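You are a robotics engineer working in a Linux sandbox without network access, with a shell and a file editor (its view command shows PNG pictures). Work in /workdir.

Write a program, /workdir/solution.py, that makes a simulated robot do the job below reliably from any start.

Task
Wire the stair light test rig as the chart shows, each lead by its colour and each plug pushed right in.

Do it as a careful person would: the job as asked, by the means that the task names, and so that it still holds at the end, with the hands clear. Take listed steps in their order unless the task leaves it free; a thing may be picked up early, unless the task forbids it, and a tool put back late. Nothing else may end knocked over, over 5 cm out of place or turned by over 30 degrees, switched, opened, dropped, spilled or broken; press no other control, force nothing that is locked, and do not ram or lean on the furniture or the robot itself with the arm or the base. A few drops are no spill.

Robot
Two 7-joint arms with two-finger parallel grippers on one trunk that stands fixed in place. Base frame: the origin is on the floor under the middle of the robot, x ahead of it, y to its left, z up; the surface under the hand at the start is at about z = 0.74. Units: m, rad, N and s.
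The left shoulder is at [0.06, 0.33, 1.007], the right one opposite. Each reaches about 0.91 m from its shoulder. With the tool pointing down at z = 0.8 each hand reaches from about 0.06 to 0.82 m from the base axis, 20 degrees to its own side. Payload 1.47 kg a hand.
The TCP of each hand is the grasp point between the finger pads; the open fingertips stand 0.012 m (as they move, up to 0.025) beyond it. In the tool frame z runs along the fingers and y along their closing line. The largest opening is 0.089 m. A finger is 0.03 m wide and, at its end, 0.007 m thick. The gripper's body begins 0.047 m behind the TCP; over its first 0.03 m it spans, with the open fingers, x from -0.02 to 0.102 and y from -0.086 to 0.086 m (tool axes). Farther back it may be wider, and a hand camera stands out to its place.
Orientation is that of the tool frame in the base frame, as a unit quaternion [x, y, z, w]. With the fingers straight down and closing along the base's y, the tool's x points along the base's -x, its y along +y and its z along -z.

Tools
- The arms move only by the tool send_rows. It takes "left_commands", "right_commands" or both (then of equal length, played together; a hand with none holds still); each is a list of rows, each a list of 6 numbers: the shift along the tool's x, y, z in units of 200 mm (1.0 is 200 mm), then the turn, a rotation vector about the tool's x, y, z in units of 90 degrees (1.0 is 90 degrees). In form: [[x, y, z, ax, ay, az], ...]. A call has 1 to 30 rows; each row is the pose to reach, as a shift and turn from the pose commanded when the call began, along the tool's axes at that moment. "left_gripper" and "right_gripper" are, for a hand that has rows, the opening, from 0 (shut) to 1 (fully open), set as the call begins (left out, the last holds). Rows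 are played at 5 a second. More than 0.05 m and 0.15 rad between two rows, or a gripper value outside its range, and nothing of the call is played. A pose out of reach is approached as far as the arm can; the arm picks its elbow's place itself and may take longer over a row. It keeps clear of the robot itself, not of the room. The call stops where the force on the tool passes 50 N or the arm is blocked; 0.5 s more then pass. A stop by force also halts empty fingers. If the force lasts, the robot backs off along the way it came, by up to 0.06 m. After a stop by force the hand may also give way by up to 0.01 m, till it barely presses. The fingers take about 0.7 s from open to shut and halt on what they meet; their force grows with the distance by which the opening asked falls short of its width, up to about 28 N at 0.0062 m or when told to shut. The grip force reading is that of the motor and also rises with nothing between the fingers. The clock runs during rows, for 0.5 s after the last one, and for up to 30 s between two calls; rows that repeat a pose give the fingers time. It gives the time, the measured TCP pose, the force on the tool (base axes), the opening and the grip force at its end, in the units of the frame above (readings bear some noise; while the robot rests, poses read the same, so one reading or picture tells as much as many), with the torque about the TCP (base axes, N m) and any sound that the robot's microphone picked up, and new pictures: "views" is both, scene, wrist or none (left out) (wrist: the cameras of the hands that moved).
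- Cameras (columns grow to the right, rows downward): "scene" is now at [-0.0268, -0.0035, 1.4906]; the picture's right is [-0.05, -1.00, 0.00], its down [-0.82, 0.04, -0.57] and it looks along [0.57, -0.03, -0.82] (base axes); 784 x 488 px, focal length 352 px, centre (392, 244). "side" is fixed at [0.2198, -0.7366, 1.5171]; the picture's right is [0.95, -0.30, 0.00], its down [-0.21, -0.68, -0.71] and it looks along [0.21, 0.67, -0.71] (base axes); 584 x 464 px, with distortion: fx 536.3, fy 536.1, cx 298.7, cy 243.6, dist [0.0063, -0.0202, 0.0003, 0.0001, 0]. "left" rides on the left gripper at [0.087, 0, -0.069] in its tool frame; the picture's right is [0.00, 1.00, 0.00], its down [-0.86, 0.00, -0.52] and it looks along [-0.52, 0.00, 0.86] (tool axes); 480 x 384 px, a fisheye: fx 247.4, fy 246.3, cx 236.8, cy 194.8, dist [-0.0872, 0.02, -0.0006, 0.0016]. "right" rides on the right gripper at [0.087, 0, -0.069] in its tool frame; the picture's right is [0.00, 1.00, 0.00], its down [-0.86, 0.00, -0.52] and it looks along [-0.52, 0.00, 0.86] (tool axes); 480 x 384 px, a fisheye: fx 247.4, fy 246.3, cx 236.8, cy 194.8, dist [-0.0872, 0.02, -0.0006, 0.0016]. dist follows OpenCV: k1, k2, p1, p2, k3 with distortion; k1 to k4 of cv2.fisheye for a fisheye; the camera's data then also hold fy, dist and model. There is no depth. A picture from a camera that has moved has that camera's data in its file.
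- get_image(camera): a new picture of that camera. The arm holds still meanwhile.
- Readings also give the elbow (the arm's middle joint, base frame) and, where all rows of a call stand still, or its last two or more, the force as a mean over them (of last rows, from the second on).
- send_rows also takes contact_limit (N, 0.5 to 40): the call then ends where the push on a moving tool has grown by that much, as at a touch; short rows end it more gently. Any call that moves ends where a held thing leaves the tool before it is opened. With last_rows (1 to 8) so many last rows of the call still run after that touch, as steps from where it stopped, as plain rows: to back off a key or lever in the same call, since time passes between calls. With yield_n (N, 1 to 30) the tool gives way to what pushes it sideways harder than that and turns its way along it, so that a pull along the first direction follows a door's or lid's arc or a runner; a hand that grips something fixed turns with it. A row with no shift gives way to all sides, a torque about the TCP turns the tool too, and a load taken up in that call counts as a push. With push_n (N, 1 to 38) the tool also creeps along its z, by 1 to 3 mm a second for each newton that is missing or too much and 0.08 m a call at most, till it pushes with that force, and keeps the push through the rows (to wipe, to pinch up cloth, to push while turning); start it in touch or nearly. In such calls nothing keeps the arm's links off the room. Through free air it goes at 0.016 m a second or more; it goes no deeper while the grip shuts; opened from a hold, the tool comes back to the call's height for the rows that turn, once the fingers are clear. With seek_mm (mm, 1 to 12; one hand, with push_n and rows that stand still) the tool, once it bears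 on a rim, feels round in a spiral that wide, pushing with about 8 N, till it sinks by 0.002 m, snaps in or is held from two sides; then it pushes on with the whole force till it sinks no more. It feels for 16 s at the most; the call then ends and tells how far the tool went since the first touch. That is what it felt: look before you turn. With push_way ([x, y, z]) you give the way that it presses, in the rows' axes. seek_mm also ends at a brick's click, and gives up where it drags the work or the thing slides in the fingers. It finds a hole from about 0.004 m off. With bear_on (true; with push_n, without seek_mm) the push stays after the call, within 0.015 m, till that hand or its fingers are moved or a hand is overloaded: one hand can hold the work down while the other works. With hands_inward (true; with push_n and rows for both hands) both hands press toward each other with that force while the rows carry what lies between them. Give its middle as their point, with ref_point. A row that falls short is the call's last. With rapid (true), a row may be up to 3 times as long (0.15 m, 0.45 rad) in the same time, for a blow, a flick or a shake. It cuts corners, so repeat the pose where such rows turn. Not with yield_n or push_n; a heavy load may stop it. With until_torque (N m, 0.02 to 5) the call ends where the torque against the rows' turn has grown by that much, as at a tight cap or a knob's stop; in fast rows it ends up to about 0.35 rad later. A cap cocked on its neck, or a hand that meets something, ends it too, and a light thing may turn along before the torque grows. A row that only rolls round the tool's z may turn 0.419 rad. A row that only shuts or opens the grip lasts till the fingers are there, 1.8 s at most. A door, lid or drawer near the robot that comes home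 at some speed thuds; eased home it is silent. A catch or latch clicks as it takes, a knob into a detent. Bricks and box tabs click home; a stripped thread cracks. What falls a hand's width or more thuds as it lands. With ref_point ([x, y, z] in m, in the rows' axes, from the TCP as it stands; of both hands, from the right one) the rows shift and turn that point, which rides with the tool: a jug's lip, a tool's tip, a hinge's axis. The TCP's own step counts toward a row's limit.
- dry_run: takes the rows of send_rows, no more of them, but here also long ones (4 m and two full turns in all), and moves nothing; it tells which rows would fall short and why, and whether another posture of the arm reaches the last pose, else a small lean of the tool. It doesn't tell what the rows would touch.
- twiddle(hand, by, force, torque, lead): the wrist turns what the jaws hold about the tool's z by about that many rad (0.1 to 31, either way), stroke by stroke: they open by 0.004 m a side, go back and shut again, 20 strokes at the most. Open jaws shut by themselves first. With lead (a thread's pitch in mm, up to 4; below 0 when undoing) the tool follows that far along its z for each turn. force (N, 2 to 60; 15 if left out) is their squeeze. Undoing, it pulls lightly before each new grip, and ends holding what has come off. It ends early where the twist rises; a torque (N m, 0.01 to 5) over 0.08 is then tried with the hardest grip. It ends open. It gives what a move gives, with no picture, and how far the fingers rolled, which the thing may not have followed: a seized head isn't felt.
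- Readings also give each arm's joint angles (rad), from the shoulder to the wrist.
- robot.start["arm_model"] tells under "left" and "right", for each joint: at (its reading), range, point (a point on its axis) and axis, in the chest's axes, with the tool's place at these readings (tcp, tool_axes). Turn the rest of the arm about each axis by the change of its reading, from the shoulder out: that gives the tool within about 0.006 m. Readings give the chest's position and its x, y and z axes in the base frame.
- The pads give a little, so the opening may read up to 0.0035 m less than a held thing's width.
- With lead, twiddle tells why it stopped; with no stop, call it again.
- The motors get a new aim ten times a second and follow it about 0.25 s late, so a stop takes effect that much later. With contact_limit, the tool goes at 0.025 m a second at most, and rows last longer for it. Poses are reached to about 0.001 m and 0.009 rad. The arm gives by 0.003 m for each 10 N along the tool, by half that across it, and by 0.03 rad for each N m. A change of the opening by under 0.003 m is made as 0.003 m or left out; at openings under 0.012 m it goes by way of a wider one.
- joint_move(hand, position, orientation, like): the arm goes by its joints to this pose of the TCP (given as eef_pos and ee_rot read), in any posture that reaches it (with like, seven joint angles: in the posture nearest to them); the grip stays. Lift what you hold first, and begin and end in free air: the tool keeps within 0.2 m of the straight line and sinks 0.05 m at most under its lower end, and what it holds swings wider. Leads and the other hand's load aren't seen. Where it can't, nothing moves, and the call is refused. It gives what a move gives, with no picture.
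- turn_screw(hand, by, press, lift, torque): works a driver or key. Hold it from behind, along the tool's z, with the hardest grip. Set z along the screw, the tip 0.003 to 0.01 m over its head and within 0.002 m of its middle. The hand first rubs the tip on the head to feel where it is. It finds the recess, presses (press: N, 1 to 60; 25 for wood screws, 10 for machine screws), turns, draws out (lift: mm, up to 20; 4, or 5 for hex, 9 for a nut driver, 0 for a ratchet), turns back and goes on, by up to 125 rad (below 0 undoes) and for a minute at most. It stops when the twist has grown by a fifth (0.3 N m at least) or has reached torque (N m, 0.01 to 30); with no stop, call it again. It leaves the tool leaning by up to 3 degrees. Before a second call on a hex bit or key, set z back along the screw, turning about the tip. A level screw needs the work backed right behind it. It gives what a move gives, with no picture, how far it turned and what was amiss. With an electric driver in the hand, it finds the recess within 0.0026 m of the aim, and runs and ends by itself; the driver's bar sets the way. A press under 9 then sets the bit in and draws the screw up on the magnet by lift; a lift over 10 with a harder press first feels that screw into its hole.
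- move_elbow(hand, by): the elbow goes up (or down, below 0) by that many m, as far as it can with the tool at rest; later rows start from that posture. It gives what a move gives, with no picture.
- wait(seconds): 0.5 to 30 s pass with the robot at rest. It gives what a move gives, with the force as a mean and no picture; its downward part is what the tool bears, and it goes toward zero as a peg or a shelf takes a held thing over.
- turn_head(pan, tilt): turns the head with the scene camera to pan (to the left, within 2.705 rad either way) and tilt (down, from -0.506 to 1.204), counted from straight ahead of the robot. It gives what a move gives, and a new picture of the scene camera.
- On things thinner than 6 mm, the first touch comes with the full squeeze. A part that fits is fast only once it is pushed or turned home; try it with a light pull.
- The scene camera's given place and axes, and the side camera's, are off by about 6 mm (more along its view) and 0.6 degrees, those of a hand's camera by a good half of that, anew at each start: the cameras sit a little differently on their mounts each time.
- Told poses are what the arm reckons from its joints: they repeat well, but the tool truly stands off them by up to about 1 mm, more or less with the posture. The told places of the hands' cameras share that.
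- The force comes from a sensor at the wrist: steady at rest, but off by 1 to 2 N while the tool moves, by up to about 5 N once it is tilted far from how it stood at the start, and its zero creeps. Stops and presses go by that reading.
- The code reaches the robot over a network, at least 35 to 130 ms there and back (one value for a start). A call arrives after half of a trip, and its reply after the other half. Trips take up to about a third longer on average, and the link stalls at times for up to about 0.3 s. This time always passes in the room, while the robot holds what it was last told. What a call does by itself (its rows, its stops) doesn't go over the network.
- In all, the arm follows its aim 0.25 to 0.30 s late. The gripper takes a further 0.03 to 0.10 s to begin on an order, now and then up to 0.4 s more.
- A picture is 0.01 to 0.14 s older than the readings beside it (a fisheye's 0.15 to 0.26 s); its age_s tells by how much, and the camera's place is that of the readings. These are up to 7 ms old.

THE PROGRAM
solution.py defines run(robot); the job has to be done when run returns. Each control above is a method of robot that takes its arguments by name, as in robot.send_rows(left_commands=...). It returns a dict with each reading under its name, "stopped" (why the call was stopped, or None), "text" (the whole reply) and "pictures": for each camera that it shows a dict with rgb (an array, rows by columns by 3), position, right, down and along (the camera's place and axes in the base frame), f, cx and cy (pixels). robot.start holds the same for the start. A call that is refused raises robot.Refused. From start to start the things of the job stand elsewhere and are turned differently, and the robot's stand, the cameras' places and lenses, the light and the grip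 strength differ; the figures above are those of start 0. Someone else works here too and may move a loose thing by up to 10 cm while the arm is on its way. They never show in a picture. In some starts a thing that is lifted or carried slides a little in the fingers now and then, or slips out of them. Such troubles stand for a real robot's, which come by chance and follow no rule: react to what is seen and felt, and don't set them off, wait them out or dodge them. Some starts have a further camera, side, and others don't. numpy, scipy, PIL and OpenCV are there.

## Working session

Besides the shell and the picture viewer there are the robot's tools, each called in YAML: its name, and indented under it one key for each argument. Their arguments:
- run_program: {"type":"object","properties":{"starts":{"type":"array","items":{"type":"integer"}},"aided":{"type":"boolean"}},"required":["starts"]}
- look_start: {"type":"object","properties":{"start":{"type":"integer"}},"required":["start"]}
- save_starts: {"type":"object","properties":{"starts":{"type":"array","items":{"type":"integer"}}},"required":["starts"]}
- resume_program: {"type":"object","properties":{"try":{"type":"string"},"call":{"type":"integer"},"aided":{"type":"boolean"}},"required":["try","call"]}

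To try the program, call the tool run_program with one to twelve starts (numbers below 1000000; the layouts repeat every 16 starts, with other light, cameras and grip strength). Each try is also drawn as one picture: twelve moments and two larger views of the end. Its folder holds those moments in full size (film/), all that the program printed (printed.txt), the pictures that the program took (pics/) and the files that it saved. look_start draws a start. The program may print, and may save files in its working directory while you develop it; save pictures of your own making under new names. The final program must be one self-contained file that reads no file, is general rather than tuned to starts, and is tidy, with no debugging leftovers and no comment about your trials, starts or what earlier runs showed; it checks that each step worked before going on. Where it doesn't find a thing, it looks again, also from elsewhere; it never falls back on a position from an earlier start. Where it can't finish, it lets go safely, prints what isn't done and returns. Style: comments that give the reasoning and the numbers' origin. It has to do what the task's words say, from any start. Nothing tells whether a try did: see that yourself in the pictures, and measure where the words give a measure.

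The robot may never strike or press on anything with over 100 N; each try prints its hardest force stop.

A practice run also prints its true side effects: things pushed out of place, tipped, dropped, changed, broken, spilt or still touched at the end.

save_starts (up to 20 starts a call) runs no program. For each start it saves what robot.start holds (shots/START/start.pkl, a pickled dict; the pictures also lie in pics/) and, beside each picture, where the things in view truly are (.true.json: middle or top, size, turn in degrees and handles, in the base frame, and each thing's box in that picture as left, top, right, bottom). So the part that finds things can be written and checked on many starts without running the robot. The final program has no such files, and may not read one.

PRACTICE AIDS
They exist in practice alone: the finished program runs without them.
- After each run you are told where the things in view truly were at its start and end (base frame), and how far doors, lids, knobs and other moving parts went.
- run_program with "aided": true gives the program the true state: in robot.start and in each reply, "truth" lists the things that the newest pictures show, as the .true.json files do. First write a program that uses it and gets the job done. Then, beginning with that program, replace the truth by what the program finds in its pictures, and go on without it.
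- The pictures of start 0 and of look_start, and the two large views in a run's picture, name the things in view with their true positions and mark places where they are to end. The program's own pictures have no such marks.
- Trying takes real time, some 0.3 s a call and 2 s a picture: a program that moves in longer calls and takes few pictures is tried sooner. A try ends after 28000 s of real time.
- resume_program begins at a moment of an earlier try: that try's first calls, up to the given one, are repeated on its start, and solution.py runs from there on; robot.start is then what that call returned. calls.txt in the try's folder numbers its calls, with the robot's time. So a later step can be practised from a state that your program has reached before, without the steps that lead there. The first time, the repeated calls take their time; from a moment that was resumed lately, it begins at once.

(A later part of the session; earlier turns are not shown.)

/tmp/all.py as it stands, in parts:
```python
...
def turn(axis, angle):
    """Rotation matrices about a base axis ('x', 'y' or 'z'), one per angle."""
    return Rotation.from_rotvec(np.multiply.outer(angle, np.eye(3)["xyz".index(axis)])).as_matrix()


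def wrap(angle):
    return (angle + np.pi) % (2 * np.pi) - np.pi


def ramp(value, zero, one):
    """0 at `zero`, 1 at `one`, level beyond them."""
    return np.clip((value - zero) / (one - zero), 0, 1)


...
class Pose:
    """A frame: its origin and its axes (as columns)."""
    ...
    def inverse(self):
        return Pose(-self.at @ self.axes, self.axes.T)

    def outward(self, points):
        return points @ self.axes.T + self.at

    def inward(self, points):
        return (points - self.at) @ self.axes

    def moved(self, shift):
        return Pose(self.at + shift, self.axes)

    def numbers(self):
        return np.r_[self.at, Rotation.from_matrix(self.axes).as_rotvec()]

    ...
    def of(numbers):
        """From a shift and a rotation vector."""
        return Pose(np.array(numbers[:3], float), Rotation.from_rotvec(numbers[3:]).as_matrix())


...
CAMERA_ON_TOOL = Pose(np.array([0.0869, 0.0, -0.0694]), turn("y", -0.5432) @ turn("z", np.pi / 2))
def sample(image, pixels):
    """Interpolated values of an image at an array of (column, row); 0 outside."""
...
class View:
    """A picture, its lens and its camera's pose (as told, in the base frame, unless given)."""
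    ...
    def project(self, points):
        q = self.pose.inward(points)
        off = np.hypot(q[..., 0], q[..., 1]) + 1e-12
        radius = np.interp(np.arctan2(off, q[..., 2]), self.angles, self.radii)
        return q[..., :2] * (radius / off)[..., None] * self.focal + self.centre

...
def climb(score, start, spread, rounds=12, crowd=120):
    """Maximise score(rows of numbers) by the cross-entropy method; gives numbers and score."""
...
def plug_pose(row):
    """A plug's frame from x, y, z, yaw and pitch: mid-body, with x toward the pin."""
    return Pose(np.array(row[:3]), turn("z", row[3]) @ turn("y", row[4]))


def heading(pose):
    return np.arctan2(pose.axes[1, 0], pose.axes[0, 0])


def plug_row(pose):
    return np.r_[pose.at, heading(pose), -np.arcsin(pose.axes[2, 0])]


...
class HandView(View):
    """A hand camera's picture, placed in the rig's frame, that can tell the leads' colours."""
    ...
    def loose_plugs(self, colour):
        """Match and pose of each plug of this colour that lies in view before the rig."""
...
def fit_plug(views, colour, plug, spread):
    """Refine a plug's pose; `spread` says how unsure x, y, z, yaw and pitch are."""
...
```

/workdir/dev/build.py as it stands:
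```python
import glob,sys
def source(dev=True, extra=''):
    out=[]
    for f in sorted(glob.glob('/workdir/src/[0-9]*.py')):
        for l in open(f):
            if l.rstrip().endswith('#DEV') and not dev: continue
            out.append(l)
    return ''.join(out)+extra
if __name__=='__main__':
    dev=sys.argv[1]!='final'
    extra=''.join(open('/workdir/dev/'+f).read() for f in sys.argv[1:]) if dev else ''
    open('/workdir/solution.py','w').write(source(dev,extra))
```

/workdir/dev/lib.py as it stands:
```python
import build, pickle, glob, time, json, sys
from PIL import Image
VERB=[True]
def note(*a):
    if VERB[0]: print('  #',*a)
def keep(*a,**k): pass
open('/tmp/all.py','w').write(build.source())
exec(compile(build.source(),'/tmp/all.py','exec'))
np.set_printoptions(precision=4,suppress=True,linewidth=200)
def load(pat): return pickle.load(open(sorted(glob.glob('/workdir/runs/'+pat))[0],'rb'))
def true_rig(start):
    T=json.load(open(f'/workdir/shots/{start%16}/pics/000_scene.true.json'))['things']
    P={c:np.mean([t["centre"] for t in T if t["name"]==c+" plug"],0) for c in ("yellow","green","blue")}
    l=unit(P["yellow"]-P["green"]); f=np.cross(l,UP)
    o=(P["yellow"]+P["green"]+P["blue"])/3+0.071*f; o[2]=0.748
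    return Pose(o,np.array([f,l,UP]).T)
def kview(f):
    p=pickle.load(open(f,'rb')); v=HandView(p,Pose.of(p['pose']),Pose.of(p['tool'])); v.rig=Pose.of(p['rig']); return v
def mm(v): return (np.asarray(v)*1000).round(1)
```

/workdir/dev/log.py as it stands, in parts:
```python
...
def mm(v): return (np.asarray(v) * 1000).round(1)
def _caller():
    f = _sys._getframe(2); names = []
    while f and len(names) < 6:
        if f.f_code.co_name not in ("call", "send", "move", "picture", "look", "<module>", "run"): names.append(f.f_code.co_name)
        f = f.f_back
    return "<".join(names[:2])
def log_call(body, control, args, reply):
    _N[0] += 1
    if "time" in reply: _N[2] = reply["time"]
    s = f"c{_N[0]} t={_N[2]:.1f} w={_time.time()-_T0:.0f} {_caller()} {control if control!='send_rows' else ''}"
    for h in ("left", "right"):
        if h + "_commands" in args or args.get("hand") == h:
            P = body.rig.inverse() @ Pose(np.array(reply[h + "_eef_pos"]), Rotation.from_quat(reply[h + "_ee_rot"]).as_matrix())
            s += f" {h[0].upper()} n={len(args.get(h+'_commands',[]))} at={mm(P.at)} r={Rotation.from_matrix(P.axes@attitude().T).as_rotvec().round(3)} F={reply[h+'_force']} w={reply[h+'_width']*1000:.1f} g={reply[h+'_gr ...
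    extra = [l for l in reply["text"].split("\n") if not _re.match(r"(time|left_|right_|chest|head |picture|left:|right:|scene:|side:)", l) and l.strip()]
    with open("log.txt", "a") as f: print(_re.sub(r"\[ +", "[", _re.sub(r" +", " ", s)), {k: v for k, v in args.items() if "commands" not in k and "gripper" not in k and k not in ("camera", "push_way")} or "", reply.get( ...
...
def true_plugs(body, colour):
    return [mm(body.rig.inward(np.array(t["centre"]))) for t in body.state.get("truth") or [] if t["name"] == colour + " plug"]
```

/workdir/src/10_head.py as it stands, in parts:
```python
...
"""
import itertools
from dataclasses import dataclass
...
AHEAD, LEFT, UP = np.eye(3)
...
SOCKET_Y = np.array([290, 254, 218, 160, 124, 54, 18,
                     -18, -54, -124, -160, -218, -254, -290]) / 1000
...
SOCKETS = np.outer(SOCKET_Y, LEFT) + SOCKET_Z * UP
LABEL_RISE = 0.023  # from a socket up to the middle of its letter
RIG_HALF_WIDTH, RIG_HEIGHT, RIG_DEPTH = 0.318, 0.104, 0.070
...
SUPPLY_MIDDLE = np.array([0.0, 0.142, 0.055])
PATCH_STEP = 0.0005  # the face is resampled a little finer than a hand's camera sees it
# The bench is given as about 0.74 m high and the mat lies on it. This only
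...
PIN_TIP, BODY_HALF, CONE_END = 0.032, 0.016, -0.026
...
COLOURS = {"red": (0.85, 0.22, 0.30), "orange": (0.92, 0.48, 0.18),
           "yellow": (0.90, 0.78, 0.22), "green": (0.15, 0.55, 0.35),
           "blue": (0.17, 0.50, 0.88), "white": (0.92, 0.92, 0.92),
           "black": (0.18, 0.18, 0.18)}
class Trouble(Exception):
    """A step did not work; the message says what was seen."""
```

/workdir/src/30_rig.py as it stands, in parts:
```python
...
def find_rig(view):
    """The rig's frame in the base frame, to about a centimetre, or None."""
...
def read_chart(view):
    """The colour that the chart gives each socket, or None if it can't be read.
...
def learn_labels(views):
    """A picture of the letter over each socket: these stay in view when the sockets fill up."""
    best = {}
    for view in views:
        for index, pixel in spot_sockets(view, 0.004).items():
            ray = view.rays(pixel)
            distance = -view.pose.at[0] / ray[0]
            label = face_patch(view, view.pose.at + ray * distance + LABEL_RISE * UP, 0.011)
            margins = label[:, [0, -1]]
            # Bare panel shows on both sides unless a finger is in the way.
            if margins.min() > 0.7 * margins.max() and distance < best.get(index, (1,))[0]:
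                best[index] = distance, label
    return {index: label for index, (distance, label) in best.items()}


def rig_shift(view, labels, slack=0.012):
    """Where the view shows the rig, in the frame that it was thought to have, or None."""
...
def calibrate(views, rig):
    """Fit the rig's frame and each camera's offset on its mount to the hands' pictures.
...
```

View /workdir/v/b.png

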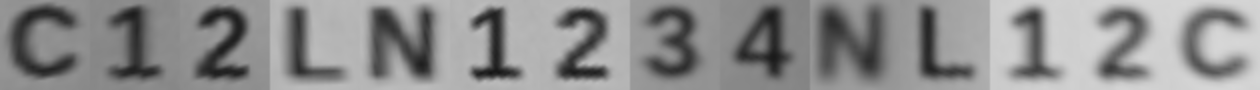

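```bash
cd /workdir && sed -i 's/LABEL_RISE = 0.023 /LABEL_RISE = 0.0225 /' src/10_head.py && sed -i 's/LABEL_RISE \* UP, 0.011)/LABEL_RISE * UP, 0.0115)/' src/30_rig.py && cat > src/50_hands.py <<'E'
# ------------------------------------------------------------------ the hands

def attitude(yaw=0.0, lean=0.26, roll=0.0):
    """Tool axes with the fingers down and the camera toward the robot.

    The usual lean tips the wrist back, clear of the rig and the switches on its top.
    """
    return turn("z", yaw) @ turn("x", roll) @ turn("y", -lean) @ np.diag([-1.0, 1.0, -1.0])


# The tool in the frame of the plug that it holds. The fingertips, 25 mm beyond the TCP,
# then clear the mat by 2 mm, and the face by 6 mm once the plug is home.
GRIP = Pose(np.array([-0.011, 0.0, 0.023]), attitude())
FULL_OPENING = 0.089
TRAVEL_HEIGHT = 0.115  # of the TCP: the fingertips pass 3 cm over the leads' arcs
# Joint angles with the elbow a little out and the first joint far from its ends.
EASY_POSTURE = [-0.9, 0.6, 0.9, 1.8, -0.7, 0.9, -2.7]


class Body:
    """The robot, its latest readings and the rig's frame in its base frame."""

    def __init__(self, robot):
        self.robot = robot
        self.state = dict(robot.start)
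        self.rig = Pose(np.zeros(3), np.eye(3))

    def call(self, control, **arguments):
        try:
            reply = getattr(self.robot, control)(**arguments)
        except self.robot.Refused as refusal:
            raise Trouble(f"{control} was refused: {refusal}") from refusal
        log_call(self, control, arguments, reply)  #DEV
        self.state.update(reply)
        return reply


class Hand:
    def __init__(self, body, name, side):
        self.body, self.name, self.side = body, name, side
        self.mount = Pose(np.zeros(3), np.eye(3))

    def reading(self, what):
        return np.array(self.body.state[f"{self.name}_{what}"])

    @property
    def pose(self):
        axes = Rotation.from_quat(self.reading("ee_rot")).as_matrix()
        return self.body.rig.inverse() @ Pose(self.reading("eef_pos"), axes)

    @property
    def force(self):
        return self.reading("force") @ self.body.rig.axes

    def holds_plug(self):
        """The opening reads 14 mm on a plug's flats, and 18 mm with a cable caught as well."""
        return 0.012 < self.reading("width") < 0.016 and self.reading("grip_force") > 8

    def rows(self, path, step):
        """Rows from the present pose through the poses of `path`, `step` apart at most."""
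        origin = last = self.pose
        rows = []
        for target in path:
            leg = (last.inverse() @ target).numbers()
            count = int(max(np.linalg.norm(leg[:3]) / step, np.linalg.norm(leg[3:]) / max(0.14, 3 * step))) + 1
            rows += [(origin.inverse() @ last @ Pose.of(leg * i / count)).numbers() for i in range(1, count + 1)]
            last = target
        return (np.array(rows) / np.repeat([0.2, np.pi / 2], 3)).tolist()

    def send(self, rows, opening=None, **options):
        options[f"{self.name}_commands"] = rows
        if opening is not None:
            options[f"{self.name}_gripper"] = float(opening / FULL_OPENING)
        return self.body.call("send_rows", **options)

    def go(self, *path, step=0.045, **options):
        """Follow the path, in calls of 30 rows at most, and give the last reply."""
        rows = self.rows(path, step)
        if len(rows) <= 30:
            return self.send(rows, **options)
        if len(path) == 1:
            path = (self.pose @ Pose.of((self.pose.inverse() @ path[0]).numbers() / 2), path[0])
        reply = self.go(*path[:-1], step=step, **options)
        return reply if reply["stopped"] else self.go(path[-1], step=step, **options)

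    def move(self, *path, **options):
        """Follow a path that should be free, to its end."""
        stopped = self.go(*path, **options)["stopped"]
        miss = (self.pose.inverse() @ path[-1]).numbers()
        if stopped or np.linalg.norm(miss[:3]) > 0.006 or np.linalg.norm(miss[3:]) > 0.05:
            raise Trouble(f"the {self.name} hand {stopped or 'fell short'}")

    def settle(self, target):
        """Take out what the joints' friction has left of the way to `target`."""
        if np.linalg.norm(self.pose.at - target.at) > 0.0008:
            self.move(Pose(target.at, self.pose.axes))

    def set_opening(self, opening):
        self.send([[0.0] * 6] * 2, opening)

    def press(self, way, force, **options):
        return self.send([[0.0] * 6] * 3, push_n=force, push_way=(way @ self.pose.axes).tolist(), **options)

    def reaches(self, *path):
        reply = self.body.robot.dry_run(**{f"{self.name}_commands": self.rows(path, 0.3)})
        note("dry", self.name, reply["text"][:200])  #DEV
        return "fall short" not in reply["text"]

    def park(self, opening=None):
        """Wait high up at the side: out of the other arm's way and the head camera's view."""
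        target = Pose(np.array([0.46, self.side * 0.53, 1.03]), attitude())
        here, there = self.pose, self.body.rig.inverse() @ target
        if np.linalg.norm(here.at - there.at) > 0.02:
            self.move(here.moved(max(0.0, there.at[2] - 0.08 - here.at[2]) * UP), there, opening=opening)
        elif opening is not None:
            self.set_opening(opening)
        # With the second joint bent backward, the first runs into its end on a long reach.
        if self.reading("joint angles")[1] < 0:
            self.body.call("joint_move", hand=self.name, position=target.at.tolist(),
                           orientation=Rotation.from_matrix(target.axes).as_quat().tolist(), like=EASY_POSTURE)

    def picture(self):
        return self.body.call("get_image", camera=self.name)["pictures"][self.name]

    def placed(self, picture):
        told = self.body.rig.inverse() @ View(picture).told
        return HandView(picture, told @ self.mount, told @ CAMERA_ON_TOOL.inverse())

    def look(self):
        view = self.placed(self.picture())
        keep(self, view)  #DEV
        return view


def clear_of_rig(tool):
    """Whether the nearly shut gripper keeps 3 mm off the rig and the switches on its top."""
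    # Corners of the fingers, of the body with the camera, and of the wrist. With the
    # fingers nearly shut the body is 0.13 m wide in the hand camera's pictures.
    boxes = (((-0.015, 0.015), 0.022, 0.025), ((-0.02, 0.11), 0.066, -0.047), ((-0.04, 0.11), 0.066, -0.09))
    corners = tool.outward(np.array([(x, y, z) for ends, half, z in boxes for x in ends for y in (-half, 0, half)]))
    return not ((corners[:, 0] > -0.003) & (abs(corners[:, 1]) < RIG_HALF_WIDTH + 0.02)
                & (corners[:, 2] < RIG_HEIGHT + 0.02)).any()


E
cat > src/60_plan.py <<'E'
# ------------------------------------------------------------------- planning

def lead_options(plugs, sockets, filled):
    """Cost and first step (plug, socket) of each way to wire one lead.

    A seated plug's cable stands out over the place where the loose plugs lie, and
    the cables are springy: carrying one plug off swings the other round on the mat,
    by about 1 rad if it passes over it, and drags it from about 0.26 m on.
    """
    def crowding(plug, swing, taken):
        gaps = abs(SOCKET_Y[sorted(taken)] - plug.at[1])
        return (1 + 2 * swing) * ramp(gaps, 0.03 + 0.025 * swing, 0).sum()

    for (plug, *other_plug), (socket, *other_socket) in itertools.product(
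            itertools.permutations(plugs), itertools.permutations(sockets)):
        way = SOCKET_Y[socket] - plug.at[1]
        cost = crowding(plug, min(abs(heading(plug)), 1), filled) + 0.1 * abs(way)
        if other_plug and other_socket:
            beside = other_plug[0].at[1] - plug.at[1]
            swing = 1 if way * beside > 0 else min(abs(way) / 0.25, 1)
            cost += crowding(other_plug[0], swing, filled | {socket}) + 15 * max(abs(way - beside) - 0.26, 0)
            cost += 2 * (beside * (SOCKET_Y[other_socket[0]] - SOCKET_Y[socket]) < 0)  # the lead would curl
        yield cost, (plug, socket)


def next_step(chart, loose, filled):
    """The plug and socket to do next, or None; `loose` lists the plugs of each colour.

    One lead is finished before the next is begun. Each then comes to lie wholly over
    the earlier ones, so no two can link.
    """
    def free(colour):
        return [i for i, name in enumerate(chart) if name == colour and i not in filled]

    @functools.cache
    def cheapest(colours):
        if not colours:
            return 0, None
        taken = filled | {i for colour in wanted - colours for i in free(colour)}
        return min(((cost + cheapest(colours - {colour})[0], step) for colour in sorted(colours)
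                    for cost, step in lead_options(loose[colour], free(colour), taken)), key=lambda way: way[0])

    wanted = frozenset(colour for colour in loose if loose[colour] and free(colour))
    wanted = frozenset(colour for colour in wanted if len(free(colour)) == 1) or wanted
    return cheapest(wanted)[1]


def strand(view, colour, socket):
    """Points on the first 9 cm of a seated plug's cable, which stands out level in an arc."""
    length = np.arange(0.003, 0.09, 0.003)

    def points(rows):  # heading, curvature and its change
        angle = rows[:, :1] + rows[:, 1:2] * length + rows[:, 2:] * length ** 2
        steps = 0.003 * np.stack([-np.cos(angle), np.sin(angle), np.full(angle.shape, -0.06)], -1)
        return SOCKETS[socket] + (CONE_END - BODY_HALF) * AHEAD + steps.cumsum(1)

    ink = cv2.GaussianBlur(view.ink(colour) * view.ground, (0, 0), 2)
    best, _ = climb(lambda rows: sample(ink, view.project(points(rows))).mean(1) - 0.5 * rows[:, 0] ** 2,
                    np.zeros(3), np.array([0.15, 8, 40]), 6, 300)
    return points(best[None])[0]


def way_in(plug, strands):
    """How far beside the plug shut fingers must come down to miss the cables over it."""
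    points = plug.inward(np.reshape(strands, (-1, 3)))
    beside = points[abs(points[:, 0] + 0.007) < 0.02, 1]  # along the fingers' width
    offsets = np.arange(-0.03, 0.031, 0.002)
    room = abs(offsets[:, None] - beside).min(1, initial=1)
    return offsets[(np.minimum(room, 0.014) - 0.1 * abs(offsets)).argmax()]


E
sed -i 's/^import itertools/import functools\nimport itertools/' src/10_head.py
cd dev && python3 - <<'E'
from lib import *
chart='red yellow white red blue yellow white green orange blue black green orange black'.split()
Y={'yellow':(346,302),'orange':(238,194),'red':(130,86),'blue':(22,-22),'black':(-86,-130),'white':(-194,-238),'green':(-302,-346)}
for seed in range(5):
    r=np.random.default_rng(seed)
    loose={c:[plug_pose([-.074,y/1000+r.normal()*.001,.007,r.normal()*.02,0]) for y in ys] for c,ys in Y.items()}; filled=set(); t=time.time()
    while (s:=next_step(chart,loose,filled)):
        c=chart[s[1]]; loose[c]=[p for p in loose[c] if p is not s[0]]; filled.add(s[1]); print(c[:3],round(s[0].at[1]*1000),'>',round(SOCKET_Y[s[1]]*1000),end='; ',sep='')
    print(round(time.time()-t,2))
E
```

```text
ora237>-54; ora195>-254; red129>290; red85>160; blu-23>-124; blu20>124; whi-239>18; whi-194>218; gre-347>-218; gre-301>-18; bla-130>-290; bla-87>-160; yel303>54; yel346>254; 0.06
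ora239>-54; ora193>-254; red130>290; red86>160; blu-22>-124; blu21>124; whi-237>18; whi-194>218; gre-346>-218; gre-305>-18; bla-131>-290; bla-86>-160; yel302>54; yel346>254; 0.06
ora240>-54; ora194>-254; red130>290; red87>160; blu-22>-124; blu22>124; whi-238>18; whi-193>218; gre-344>-218; gre-303>-18; bla-130>-290; bla-85>-160; yel302>54; yel346>254; 0.06
ora238>-54; ora192>-254; red129>290; red86>160; blu-23>-124; blu22>124; whi-237>18; whi-194>218; yel302>54; yel348>254; gre-344>-218; gre-302>-18; bla-129>-290; bla-86>-160; 0.07
ora236>-54; ora193>-254; red128>290; red86>160; blu-23>-124; blu22>124; whi-238>18; whi-195>218; gre-346>-218; gre-301>-18; bla-130>-290; bla-88>-160; yel304>54; yel345>254; 0.06
```

```bash
cd /workdir && cat > src/70_job.py <<'E'
# -------------------------------------------------------------------- the job

class Job:
    def __init__(self, robot):
        self.body = Body(robot)
        self.hands = [Hand(self.body, "left", 1), Hand(self.body, "right", -1)]
        self.labels = {}
        self.chart = None
        self.loose = {}      # colour: poses of its loose plugs, in the base frame
        self.filled = set()  # sockets that hold a plug
        self.home = set()    # those in which it is right in

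    def other(self, hand):
        return self.hands[hand is self.hands[0]]

    def near_hand(self, socket):
        return self.hands[int(SOCKET_Y[socket] < 0)]

    def set_up(self):
        for hand in self.hands:
            hand.park(FULL_OPENING)
        self.body.rig = find_rig(View(self.body.call("get_image", camera="scene")["pictures"]["scene"]))
        views = [[], []]
        for hand, own in zip(self.hands, views):
            for x, y, z, yaw, lean in ((-0.10, 0.17, 0.11, 0.5, 0.15), (-0.12, 0.20, 0.20, 0, 0.05)):
                pose = Pose(np.array([x, hand.side * y, z]), attitude(hand.side * yaw, lean))
                hand.move(pose, pose)
                own.append(View(hand.picture()))
        self.body.rig, mounts = calibrate(views, self.body.rig)
        for hand, mount in zip(self.hands, mounts):
            hand.mount = mount
        views = [hand.placed(view.picture) for hand, own in zip(self.hands, views) for view in own]
        self.labels = learn_labels(views)
        stash(self)  #DEV
        hand = self.hands[int(self.body.rig.at[1] < 0)]
        self.other(hand).park()
        pose = Pose(np.array([0.04, 0.0, 0.36]), attitude(lean=0.7))
        hand.go(pose, pose)
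        self.chart = read_chart(hand.look())
        self.take_stock(views)

    def take_stock(self, views):
        for colour in COLOURS:
            wanted = sum(name == colour and i not in self.filled for i, name in enumerate(self.chart))
            plugs = []
            for _, plug in sorted((fit for view in views for fit in view.loose_plugs(colour)), key=lambda fit: -fit[0]):
                if all(np.linalg.norm(plug.at - other.at) > 0.02 for other in plugs):
                    plugs.append(plug)
            self.loose[colour] = [self.body.rig @ plug for plug in plugs[:wanted]]
            note("stock", colour, [mm(plug_row(p)) for p in plugs[:wanted]])  #DEV

    def look(self, hand):
        """A picture, with the rig's frame brought up to date by it."""
        view = hand.look()
        shift = rig_shift(view, self.labels)
        if shift:
            self.body.rig = self.body.rig @ shift.moved(-shift.at[2] * UP)
            view = hand.placed(view.picture)
        return view, shift

    def seat_pose(self, hand, socket, grip, *way):
        """The tool's pose with the plug home; rolling about the plug lengthens the reach."""
        for roll in (0, 0.2, 0.35, 0.5):
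            home = Pose(SOCKETS[socket] - BODY_HALF * AHEAD, turn("x", -hand.side * roll)) @ grip
            if hand.reaches(*way, home.moved(0.025 * AHEAD)):
                return home
        return None

    def choose_hand(self, plug, socket):
        near = self.near_hand(socket)
        tool = plug @ GRIP
        way = tool.moved(0.08 * UP), tool.moved(0.02 * AHEAD), tool.moved(0.07 * UP)
        for hand in (near, self.other(near)):
            self.other(hand).park()
            if hand.reaches(*way) and self.seat_pose(hand, socket, GRIP, *way):
                return hand
        raise Trouble("neither hand reaches both the plug and its socket")

    def sight_plug(self, hand, colour, plug):
        for _ in range(4):
            tool = plug_pose([*plug.at, np.clip(heading(plug), -0.6, 0.6), 0]) @ GRIP
            tool.at = np.array([min(tool.at[0], -0.07), tool.at[1], TRAVEL_HEIGHT])
            hand.move(tool, tool, opening=0.0)
            view, _ = self.look(hand)
            found = view.loose_plugs(colour)
            note("found", [(round(float(m), 2), mm(plug_row(p))) for m, p in found], true_plugs(self.body, colour))  #DEV
            if not found:
                break
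            expected, plug = plug, max(found, key=lambda fit: fit[0] - 5 * np.linalg.norm(fit[1].at - plug.at))[1]
            if np.linalg.norm(plug.at - expected.at) < 0.02 and abs(wrap(heading(plug) - heading(expected))) < 0.4:
                return view, plug
        raise Trouble(f"the {colour} plug is not where it was")

    def pick(self, hand, colour, plug, above):
        strands = [strand(above, self.chart[i], i) for i in self.filled if abs(SOCKET_Y[i] - plug.at[1]) < 0.08]
        offset = way_in(plug, strands)
        note("way in", offset, [mm(s[10]) for s in strands])  #DEV
        tool = plug @ GRIP
        low = tool.moved(0.016 * UP)
        entry = low.moved(offset * plug.axes[:, 1])
        if not clear_of_rig(tool) or not clear_of_rig(entry):
            raise Trouble(f"the {colour} plug lies too near the rig")
        hand.move(entry.moved(0.065 * UP), entry.moved(0.04 * UP))
        hand.move(entry, step=0.004, contact_limit=5)
        hand.move(low, low, opening=0.028, contact_limit=5)
        match, seen = fit_plug([above, hand.look()], colour, plug, (0.002, 0.002, 0.002, 0.05, 0.05))
        note("stereo", round(match, 2), mm(plug_row(seen)))  #DEV
        hand.move(tool, step=0.003, contact_limit=8)
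        hand.set_opening(0.0)
        if not hand.holds_plug():
            raise Trouble(f"the fingers missed the {colour} plug")
        match, seen = fit_plug([hand.look()], colour, hand.pose @ GRIP.inverse(), (0.002, 0.001, 0, 0.02, 0))
        note("shut", round(match, 2), mm(plug_row(GRIP @ hand.pose.inverse() @ seen)), true_plugs(self.body, colour))  #DEV
        return GRIP

    def insert(self, hand, colour, socket, grip):
        lifted = hand.pose.moved(0.07 * UP)
        home = self.seat_pose(hand, socket, grip, lifted)
        if not home:
            raise Trouble("the socket is out of reach")
        hand.move(lifted, home.moved([-0.045, 0, 0.035]), home.moved([-0.03, 0, 0.025]), home.moved(-0.028 * AHEAD),
                  contact_limit=6)
        view, shift = self.look(hand)
        match, seen = fit_plug([view], colour, hand.pose @ grip.inverse(), (0.002, 0.001, 0, 0.02, 0))
        note("front", round(match, 2), mm(plug_row(GRIP @ hand.pose.inverse() @ seen)), true_plugs(self.body, colour), mm((hand.pose @ grip.inverse()).outward(0.003 * AHEAD)))  #DEV
        if not shift:
            raise Trouble("the rig is not where it was")
        home = home.moved(0.7 * shift.at[2] * UP)
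        hand.move(home.moved(-0.02 * AHEAD), step=0.003, contact_limit=6)
        reply = hand.go(home, step=0.0015, contact_limit=6)
        if hand.pose.at[0] < home.at[0] - 0.011:
            reply = hand.press(AHEAD, 8, seek_mm=6)
            if hand.pose.at[0] < home.at[0] - 0.011:
                hand.go(hand.pose.moved(-0.015 * AHEAD))
                raise Trouble(f"the {colour} plug did not enter its socket")
        self.filled.add(socket)
        if "snap" in reply["text"] or self.push(hand, home, UNAIDED_PUSH):
            self.home.add(socket)
        elif hand is self.near_hand(socket):
            self.push_steadied(hand, socket, home)
        self.let_go(hand)

    def push(self, hand, home, limit):
        snapped = False
        for _ in range(16):
            if snapped or -hand.force[0] > limit or hand.pose.at[0] > home.at[0] + 0.004:
                break
            snapped = "snap" in hand.go(hand.pose.moved(0.002 * AHEAD))["text"]
        hand.go(hand.pose.moved(0.0003 * hand.force[0] * AHEAD))
        return snapped

    def push_steadied(self, hand, socket, home):
        helper = self.other(hand)
        spots = sorted((y for y in BARE_Y if helper.side * (y - SOCKET_Y[socket]) > 0.19), key=lambda y: helper.side * y)
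        for y, lean in itertools.product(spots, (0.35, 0.6)):
            axes = attitude(-helper.side * 0.6, lean)
            tool = Pose(np.array([0.028, y, RIG_HEIGHT]) - axes @ (0.015, 0, 0.025), axes)
            over = tool.moved([0, helper.side * 0.03, 0.08])
            if helper.reaches(over, tool.moved(0.01 * AHEAD)):
                break
        else:
            return
        helper.move(over, tool.moved(0.012 * UP), opening=0.0)
        helper.go(tool.moved(-0.006 * UP), step=0.002, contact_limit=4)
        helper.press(-UP, 30, bear_on=True)
        self.body.call("get_image", camera="scene")  #DEV
        if helper.force[2] > 20 and self.push(hand, home, 34):
            self.home.add(socket)
        helper.move(helper.pose.moved(0.025 * UP), over, step=0.02)
        helper.park()

    def let_go(self, hand):
        hand.set_opening(0.024)
        tool = hand.pose
        out = tool.moved(-0.02 * tool.axes[:, 2])
        hand.go(out, Pose(np.array([min(out.at[0], -0.05), out.at[1], TRAVEL_HEIGHT + 0.015]), tool.axes), step=0.02)

    def press_home(self, socket):
        hand = self.near_hand(socket)
        self.other(hand).park()
        plug = Pose(SOCKETS[socket] - (BODY_HALF + 0.004) * AHEAD, np.eye(3))
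        over = (plug @ GRIP).moved([-0.01, 0, 0.08])
        hand.move(over, over, opening=0.026)
        view, _ = self.look(hand)
        match, seen = fit_plug([view], self.chart[socket], plug, (0.003, 0.001, 0, 0.02, 0))
        note("started", round(match, 2), mm(plug_row(seen)), true_plugs(self.body, self.chart[socket]))  #DEV
        hand.move((plug @ GRIP).moved(0.03 * UP))
        hand.move(plug @ GRIP, step=0.003, contact_limit=5)
        hand.set_opening(0.0)
        if hand.holds_plug():
            self.push_steadied(hand, socket, (plug @ GRIP).moved(0.004 * AHEAD))
        self.let_go(hand)

    def wire(self, plug, socket):
        colour = self.chart[socket]
        hand = self.choose_hand(plug, socket)
        view, plug = self.sight_plug(hand, colour, plug)
        self.loose[colour].pop(int(np.argmin([np.linalg.norm(self.body.rig.inward(other.at) - plug.at) for other in self.loose[colour]])))
        grip = self.pick(hand, colour, plug, view)
        self.insert(hand, colour, socket, grip)
        self.look(hand)
        note("done", socket in self.home, true_plugs(self.body, colour))  #DEV
        if socket not in self.home:
            self.press_home(socket)

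    def survey(self):
        views = []
        for hand in self.hands:
            self.other(hand).park()
            for y in (0.08, 0.24):
                pose = Pose(np.array([-0.05, hand.side * y, 0.16]), attitude(lean=0.08))
                hand.go(pose, pose, opening=FULL_OPENING)
                views.append(self.look(hand)[0])
        self.take_stock(views)

    def work(self):
        self.set_up()
        troubles = 0
        while troubles < 2:
            loose = {colour: [self.body.rig.inverse() @ plug for plug in plugs] for colour, plugs in self.loose.items()}
            step = next_step(self.chart, loose, self.filled)
            if not step:
                break
            note("=========", self.chart[step[1]], mm(step[0].at), mm(SOCKET_Y[step[1]]))  #DEV
            try:
                self.wire(*step)
            except Trouble as trouble:
                print(trouble)
                note("TROUBLE", trouble)  #DEV
                troubles += 1
                for hand in self.hands:
                    if hand.pose.at[2] < 0.2:
                        hand.look()
                        self.let_go(hand)
                self.survey()
        self.survey()
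        self.hands[1].park()
        print("home", len(self.home))


def run(robot):
    Job(robot).work()
E
python3 - <<'E'
s=open('/workdir/src/10_head.py').read()
s=s.replace("PATCH_STEP =","# Bare places on the rig's top, between its switches, its lamp and its fuse.\nBARE_Y = (0.180, 0.089, -0.089, -0.182)\nUNAIDED_PUSH = 14\nPATCH_STEP =")
open('/workdir/src/10_head.py','w').write(s)
s=open('/workdir/dev/log.py').read()
s=s.replace('r"(time|left_','r"(stops so far|\\w+ joints allow|time|left_').replace("F={reply[h+'_force']}","F={reply[h+'_force']} T={reply[h+'_wrist_torque']}")
s=s.replace('"<module>", "run")','"<module>", "run", "go")')
s+='''def stash(job):
    _pk.dump(dict(labels=job.labels, mounts=[h.mount.numbers() for h in job.hands], rig=job.body.rig.numbers()), open("stash.pkl", "wb"))
'''
open('/workdir/dev/log.py','w').write(s)
E
cat > dev/e5.py <<'E'
_su = Job.set_up
def _set_up(self):
    global UNAIDED_PUSH
    _su(self)
    if self.body.rig.at[1] > 0.05: UNAIDED_PUSH = 5
Job.set_up = _set_up
E
cd dev && python3 build.py log.py e5.py
```

```text
(no output)
```

run_program:
  starts: [0,13,11,6]
  aided: true

```text
start 0: the program crashed; ended at 31 s after 16 calls; force stops 0; side effects: none; picture: runs/006_start0/film.png
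truly, at the start (base frame, m): red lead middle [0.376, 0.028, 0.751]; red plug middle [0.494, 0.05, 0.755], turned 90.0 degrees; red plug middle [0.494, 0.006, 0.755], turned 90.0 degrees; yellow lead middle [0.376, 0.244, 0.751]; yellow plug middle [0.494, 0.266, 0.755], turned 90.0 degrees; yellow plug middle [0.494, 0.222, 0.755], turned 90.0 degrees; white lead middle [0.375, -0.296, 0.751]; white plug middle [0.494, -0.274, 0.755], turned 90.0 degrees; white plug middle [0.494, -0.318, 0.755], turned 90.0 degrees; blue lead middle [0.375, -0.08, 0.751]; blue plug middle [0.494, -0.058, 0.755], turned 90.0 degrees; blue plug middle [0.494, -0.102, 0.755], turned 90.0 degrees; green lead middle [0.375, -0.404, 0.751]; green plug middle [0.494, -0.382, 0.755], turned 90.0 degrees; green plug middle [0.494, -0.426, 0.755], turned 90.0 degrees; orange lead middle [0.376, 0.136, 0.751]
truly, at the end (base frame, m): red lead middle [0.376, 0.028, 0.751]; red plug middle [0.494, 0.05, 0.755], turned 90.0 degrees; red plug middle [0.494, 0.006, 0.755], turned 90.0 degrees; yellow lead middle [0.376, 0.244, 0.751]; yellow plug middle [0.494, 0.266, 0.755], turned 90.0 degrees; yellow plug middle [0.494, 0.222, 0.755], turned 90.0 degrees; white lead middle [0.375, -0.296, 0.751]; white plug middle [0.494, -0.274, 0.755], turned 90.0 degrees; white plug middle [0.494, -0.318, 0.755], turned 90.0 degrees; blue lead middle [0.375, -0.08, 0.751]; blue plug middle [0.494, -0.058, 0.755], turned 90.0 degrees; blue plug middle [0.494, -0.102, 0.755], turned 90.0 degrees; green lead middle [0.375, -0.404, 0.751]; green plug middle [0.494, -0.382, 0.755], turned 90.0 degrees; green plug middle [0.494, -0.426, 0.755], turned 90.0 degrees; orange lead middle [0.376, 0.136, 0.751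]
Traceback (most recent call last):
  File "solution.py", line 1025, in run
    Job(robot).work()
    ~~~~~~~~~~~~~~~^^
  File "solution.py", line 1000, in work
    self.set_up()
    ~~~~~~~~~~~^^
  File "solution.py", line 1060, in _set_up
    _su(self)
    ~~~^^^^^^
  File "solution.py", line 823, in set_up
    self.take_stock(views)
    ~~~~~~~~~~~~~~~^^^^^^^
  File "solution.py", line 827, in take_stock
    wanted = sum(name == colour and i not in self.filled for i, name in enumerate(self.chart))
                                                                        ~~~~~~~~~^^^^^^^^^^^^
TypeError: 'NoneType' object is not iterable

start 13: the program ran to its end; ended at 228 s after 138 calls; force stops 0; side effects: none; picture: runs/006_start13/film.png
truly, at the start (base frame, m): red lead middle [0.419, 0.187, 0.751]; red plug middle [0.537, 0.21, 0.755], turned 90.0 degrees; red plug middle [0.537, 0.166, 0.755], turned 90.0 degrees; yellow lead middle [0.419, 0.404, 0.751]; yellow plug middle [0.537, 0.426, 0.755], turned 90.0 degrees; yellow plug middle [0.537, 0.382, 0.755], turned 90.0 degrees; white lead middle [0.419, -0.136, 0.751]; white plug middle [0.537, -0.114, 0.755], turned 90.0 degrees; white plug middle [0.537, -0.158, 0.755], turned 90.0 degrees; blue lead middle [0.419, 0.08, 0.751]; blue plug middle [0.537, 0.102, 0.755], turned 90.0 degrees; blue plug middle [0.537, 0.058, 0.755], turned 90.0 degrees; green lead middle [0.419, -0.244, 0.751]; green plug middle [0.537, -0.222, 0.755], turned 90.0 degrees; green plug middle [0.537, -0.266, 0.755], turned 90.0 degrees; orange lead middle [0.419, 0.296, 0.751]
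truly, at the end (base frame, m): red lead middle [0.419, 0.187, 0.751]; red plug middle [0.538, 0.21, 0.756], turned 91.0 degrees; red plug middle [0.538, 0.166, 0.756], turned 90.0 degrees; yellow lead middle [0.419, 0.404, 0.751]; yellow plug middle [0.537, 0.426, 0.756], turned 90.0 degrees; yellow plug middle [0.538, 0.382, 0.755], turned 90.0 degrees; white lead middle [0.419, -0.136, 0.751]; white plug middle [0.538, -0.114, 0.756], turned 90.0 degrees; white plug middle [0.538, -0.158, 0.755], turned 90.0 degrees; blue lead middle [0.419, 0.08, 0.751]; blue plug middle [0.538, 0.102, 0.756], turned 90.0 degrees; blue plug middle [0.538, 0.058, 0.755], turned 90.0 degrees; green lead middle [0.419, -0.244, 0.751]; green plug middle [0.538, -0.222, 0.756], turned 90.0 degrees; green plug middle [0.538, -0.266, 0.755], turned 90.0 degrees; orange lead middle [0.512, -0.076, 0.779]
the left hand fell short
the left hand fell short
home 1

start 11: the program ran to its end; ended at 248 s after 150 calls; force stops 0; side effects: none; picture: runs/006_start11/film.png
truly, at the start (base frame, m): red lead middle [0.526, 0.178, 0.751]; red plug middle [0.644, 0.2, 0.755], turned 90.0 degrees; red plug middle [0.644, 0.156, 0.755], turned 90.0 degrees; yellow lead middle [0.526, 0.394, 0.751]; yellow plug middle [0.644, 0.416, 0.755], turned 90.0 degrees; yellow plug middle [0.644, 0.372, 0.755], turned 90.0 degrees; white lead middle [0.525, -0.146, 0.751]; white plug middle [0.644, -0.124, 0.755], turned 90.0 degrees; white plug middle [0.644, -0.168, 0.755], turned 90.0 degrees; blue lead middle [0.525, 0.07, 0.751]; blue plug middle [0.644, 0.092, 0.755], turned 90.0 degrees; blue plug middle [0.644, 0.048, 0.755], turned 90.0 degrees; green lead middle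 [0.525, -0.254, 0.751]; green plug middle [0.644, -0.232, 0.755], turned 90.0 degrees; green plug middle [0.644, -0.276, 0.755], turned 90.0 degrees; orange lead middle [0.526, 0.286, 0.751]
truly, at the end (base frame, m): red lead middle [0.526, 0.178, 0.751]; red plug middle [0.645, 0.2, 0.756], turned 90.0 degrees; red plug middle [0.645, 0.156, 0.755], turned 90.0 degrees; yellow lead middle [0.526, 0.394, 0.751]; yellow plug middle [0.644, 0.416, 0.755], turned 90.0 degrees; yellow plug middle [0.644, 0.372, 0.755], turned 90.0 degrees; white lead middle [0.527, -0.146, 0.751]; white plug middle [0.645, -0.124, 0.756], turned 90.0 degrees; white plug middle [0.645, -0.167, 0.756], turned 90.0 degrees; blue lead middle [0.526, 0.07, 0.751]; blue plug middle [0.645, 0.092, 0.756], turned 90.0 degrees; blue plug middle [0.645, 0.048, 0.755], turned 90.0 degrees; green lead middle [0.526, -0.254, 0.751]; green plug middle [0.645, -0.232, 0.756], turned 90.0 degrees; green plug middle [0.645, -0.276, 0.755], turned 90.0 degrees; orange lead middle [0.598, -0.115, 0.771]
the rig is not where it was
the left hand fell short
home 0

start 6: the program ran to its end; ended at 252 s after 154 calls; force stops 0; side effects: none; picture: runs/006_start6/film.png
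truly, at the start (base frame, m): red lead middle [0.526, -0.022, 0.751]; red plug middle [0.644, 0.0, 0.755], turned 90.0 degrees; red plug middle [0.644, -0.044, 0.755], turned 90.0 degrees; yellow lead middle [0.526, 0.194, 0.751]; yellow plug middle [0.644, 0.216, 0.755], turned 90.0 degrees; yellow plug middle [0.644, 0.172, 0.755], turned 90.0 degrees; white lead middle [0.525, -0.346, 0.751]; white plug middle [0.644, -0.324, 0.755], turned 90.0 degrees; white plug middle [0.644, -0.368, 0.755], turned 90.0 degrees; blue lead middle [0.525, -0.13, 0.751]; blue plug middle [0.644, -0.108, 0.755], turned 90.0 degrees; blue plug middle [0.644, -0.152, 0.755], turned 90.0 degrees; green lead middle [0.526, -0.454, 0.751]; green plug middle [0.644, -0.432, 0.755], turned 90.0 degrees; green plug middle [0.644, -0.476, 0.755], turned 90.0 degrees; orange lead middle [0.526, 0.086, 0.751]
truly, at the end (base frame, m): red lead middle [0.575, 0.09, 0.761]; red plug middle [0.703, 0.16, 0.79], turned 90.0 degrees; red plug middle [0.645, -0.047, 0.756], turned 49.0 degrees; yellow lead middle [0.526, 0.194, 0.751]; yellow plug middle [0.645, 0.216, 0.756], turned 90.0 degrees; yellow plug middle [0.645, 0.172, 0.756], turned 90.0 degrees; white lead middle [0.526, -0.346, 0.751]; white plug middle [0.644, -0.324, 0.756], turned 90.0 degrees; white plug middle [0.644, -0.368, 0.756], turned 90.0 degrees; blue lead middle [0.526, -0.13, 0.751]; blue plug middle [0.644, -0.108, 0.756], turned 90.0 degrees; blue plug middle [0.644, -0.152, 0.756], turned 90.0 degrees; green lead middle [0.526, -0.454, 0.751]; green plug middle [0.644, -0.432, 0.756], turned 90.0 degrees; green plug middle [0.645, -0.476, 0.756], turned 90.0 degrees; orange lead middle [0.619, -0.283, 0.781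]
the left hand fell short
the right hand fell short
home 2
```

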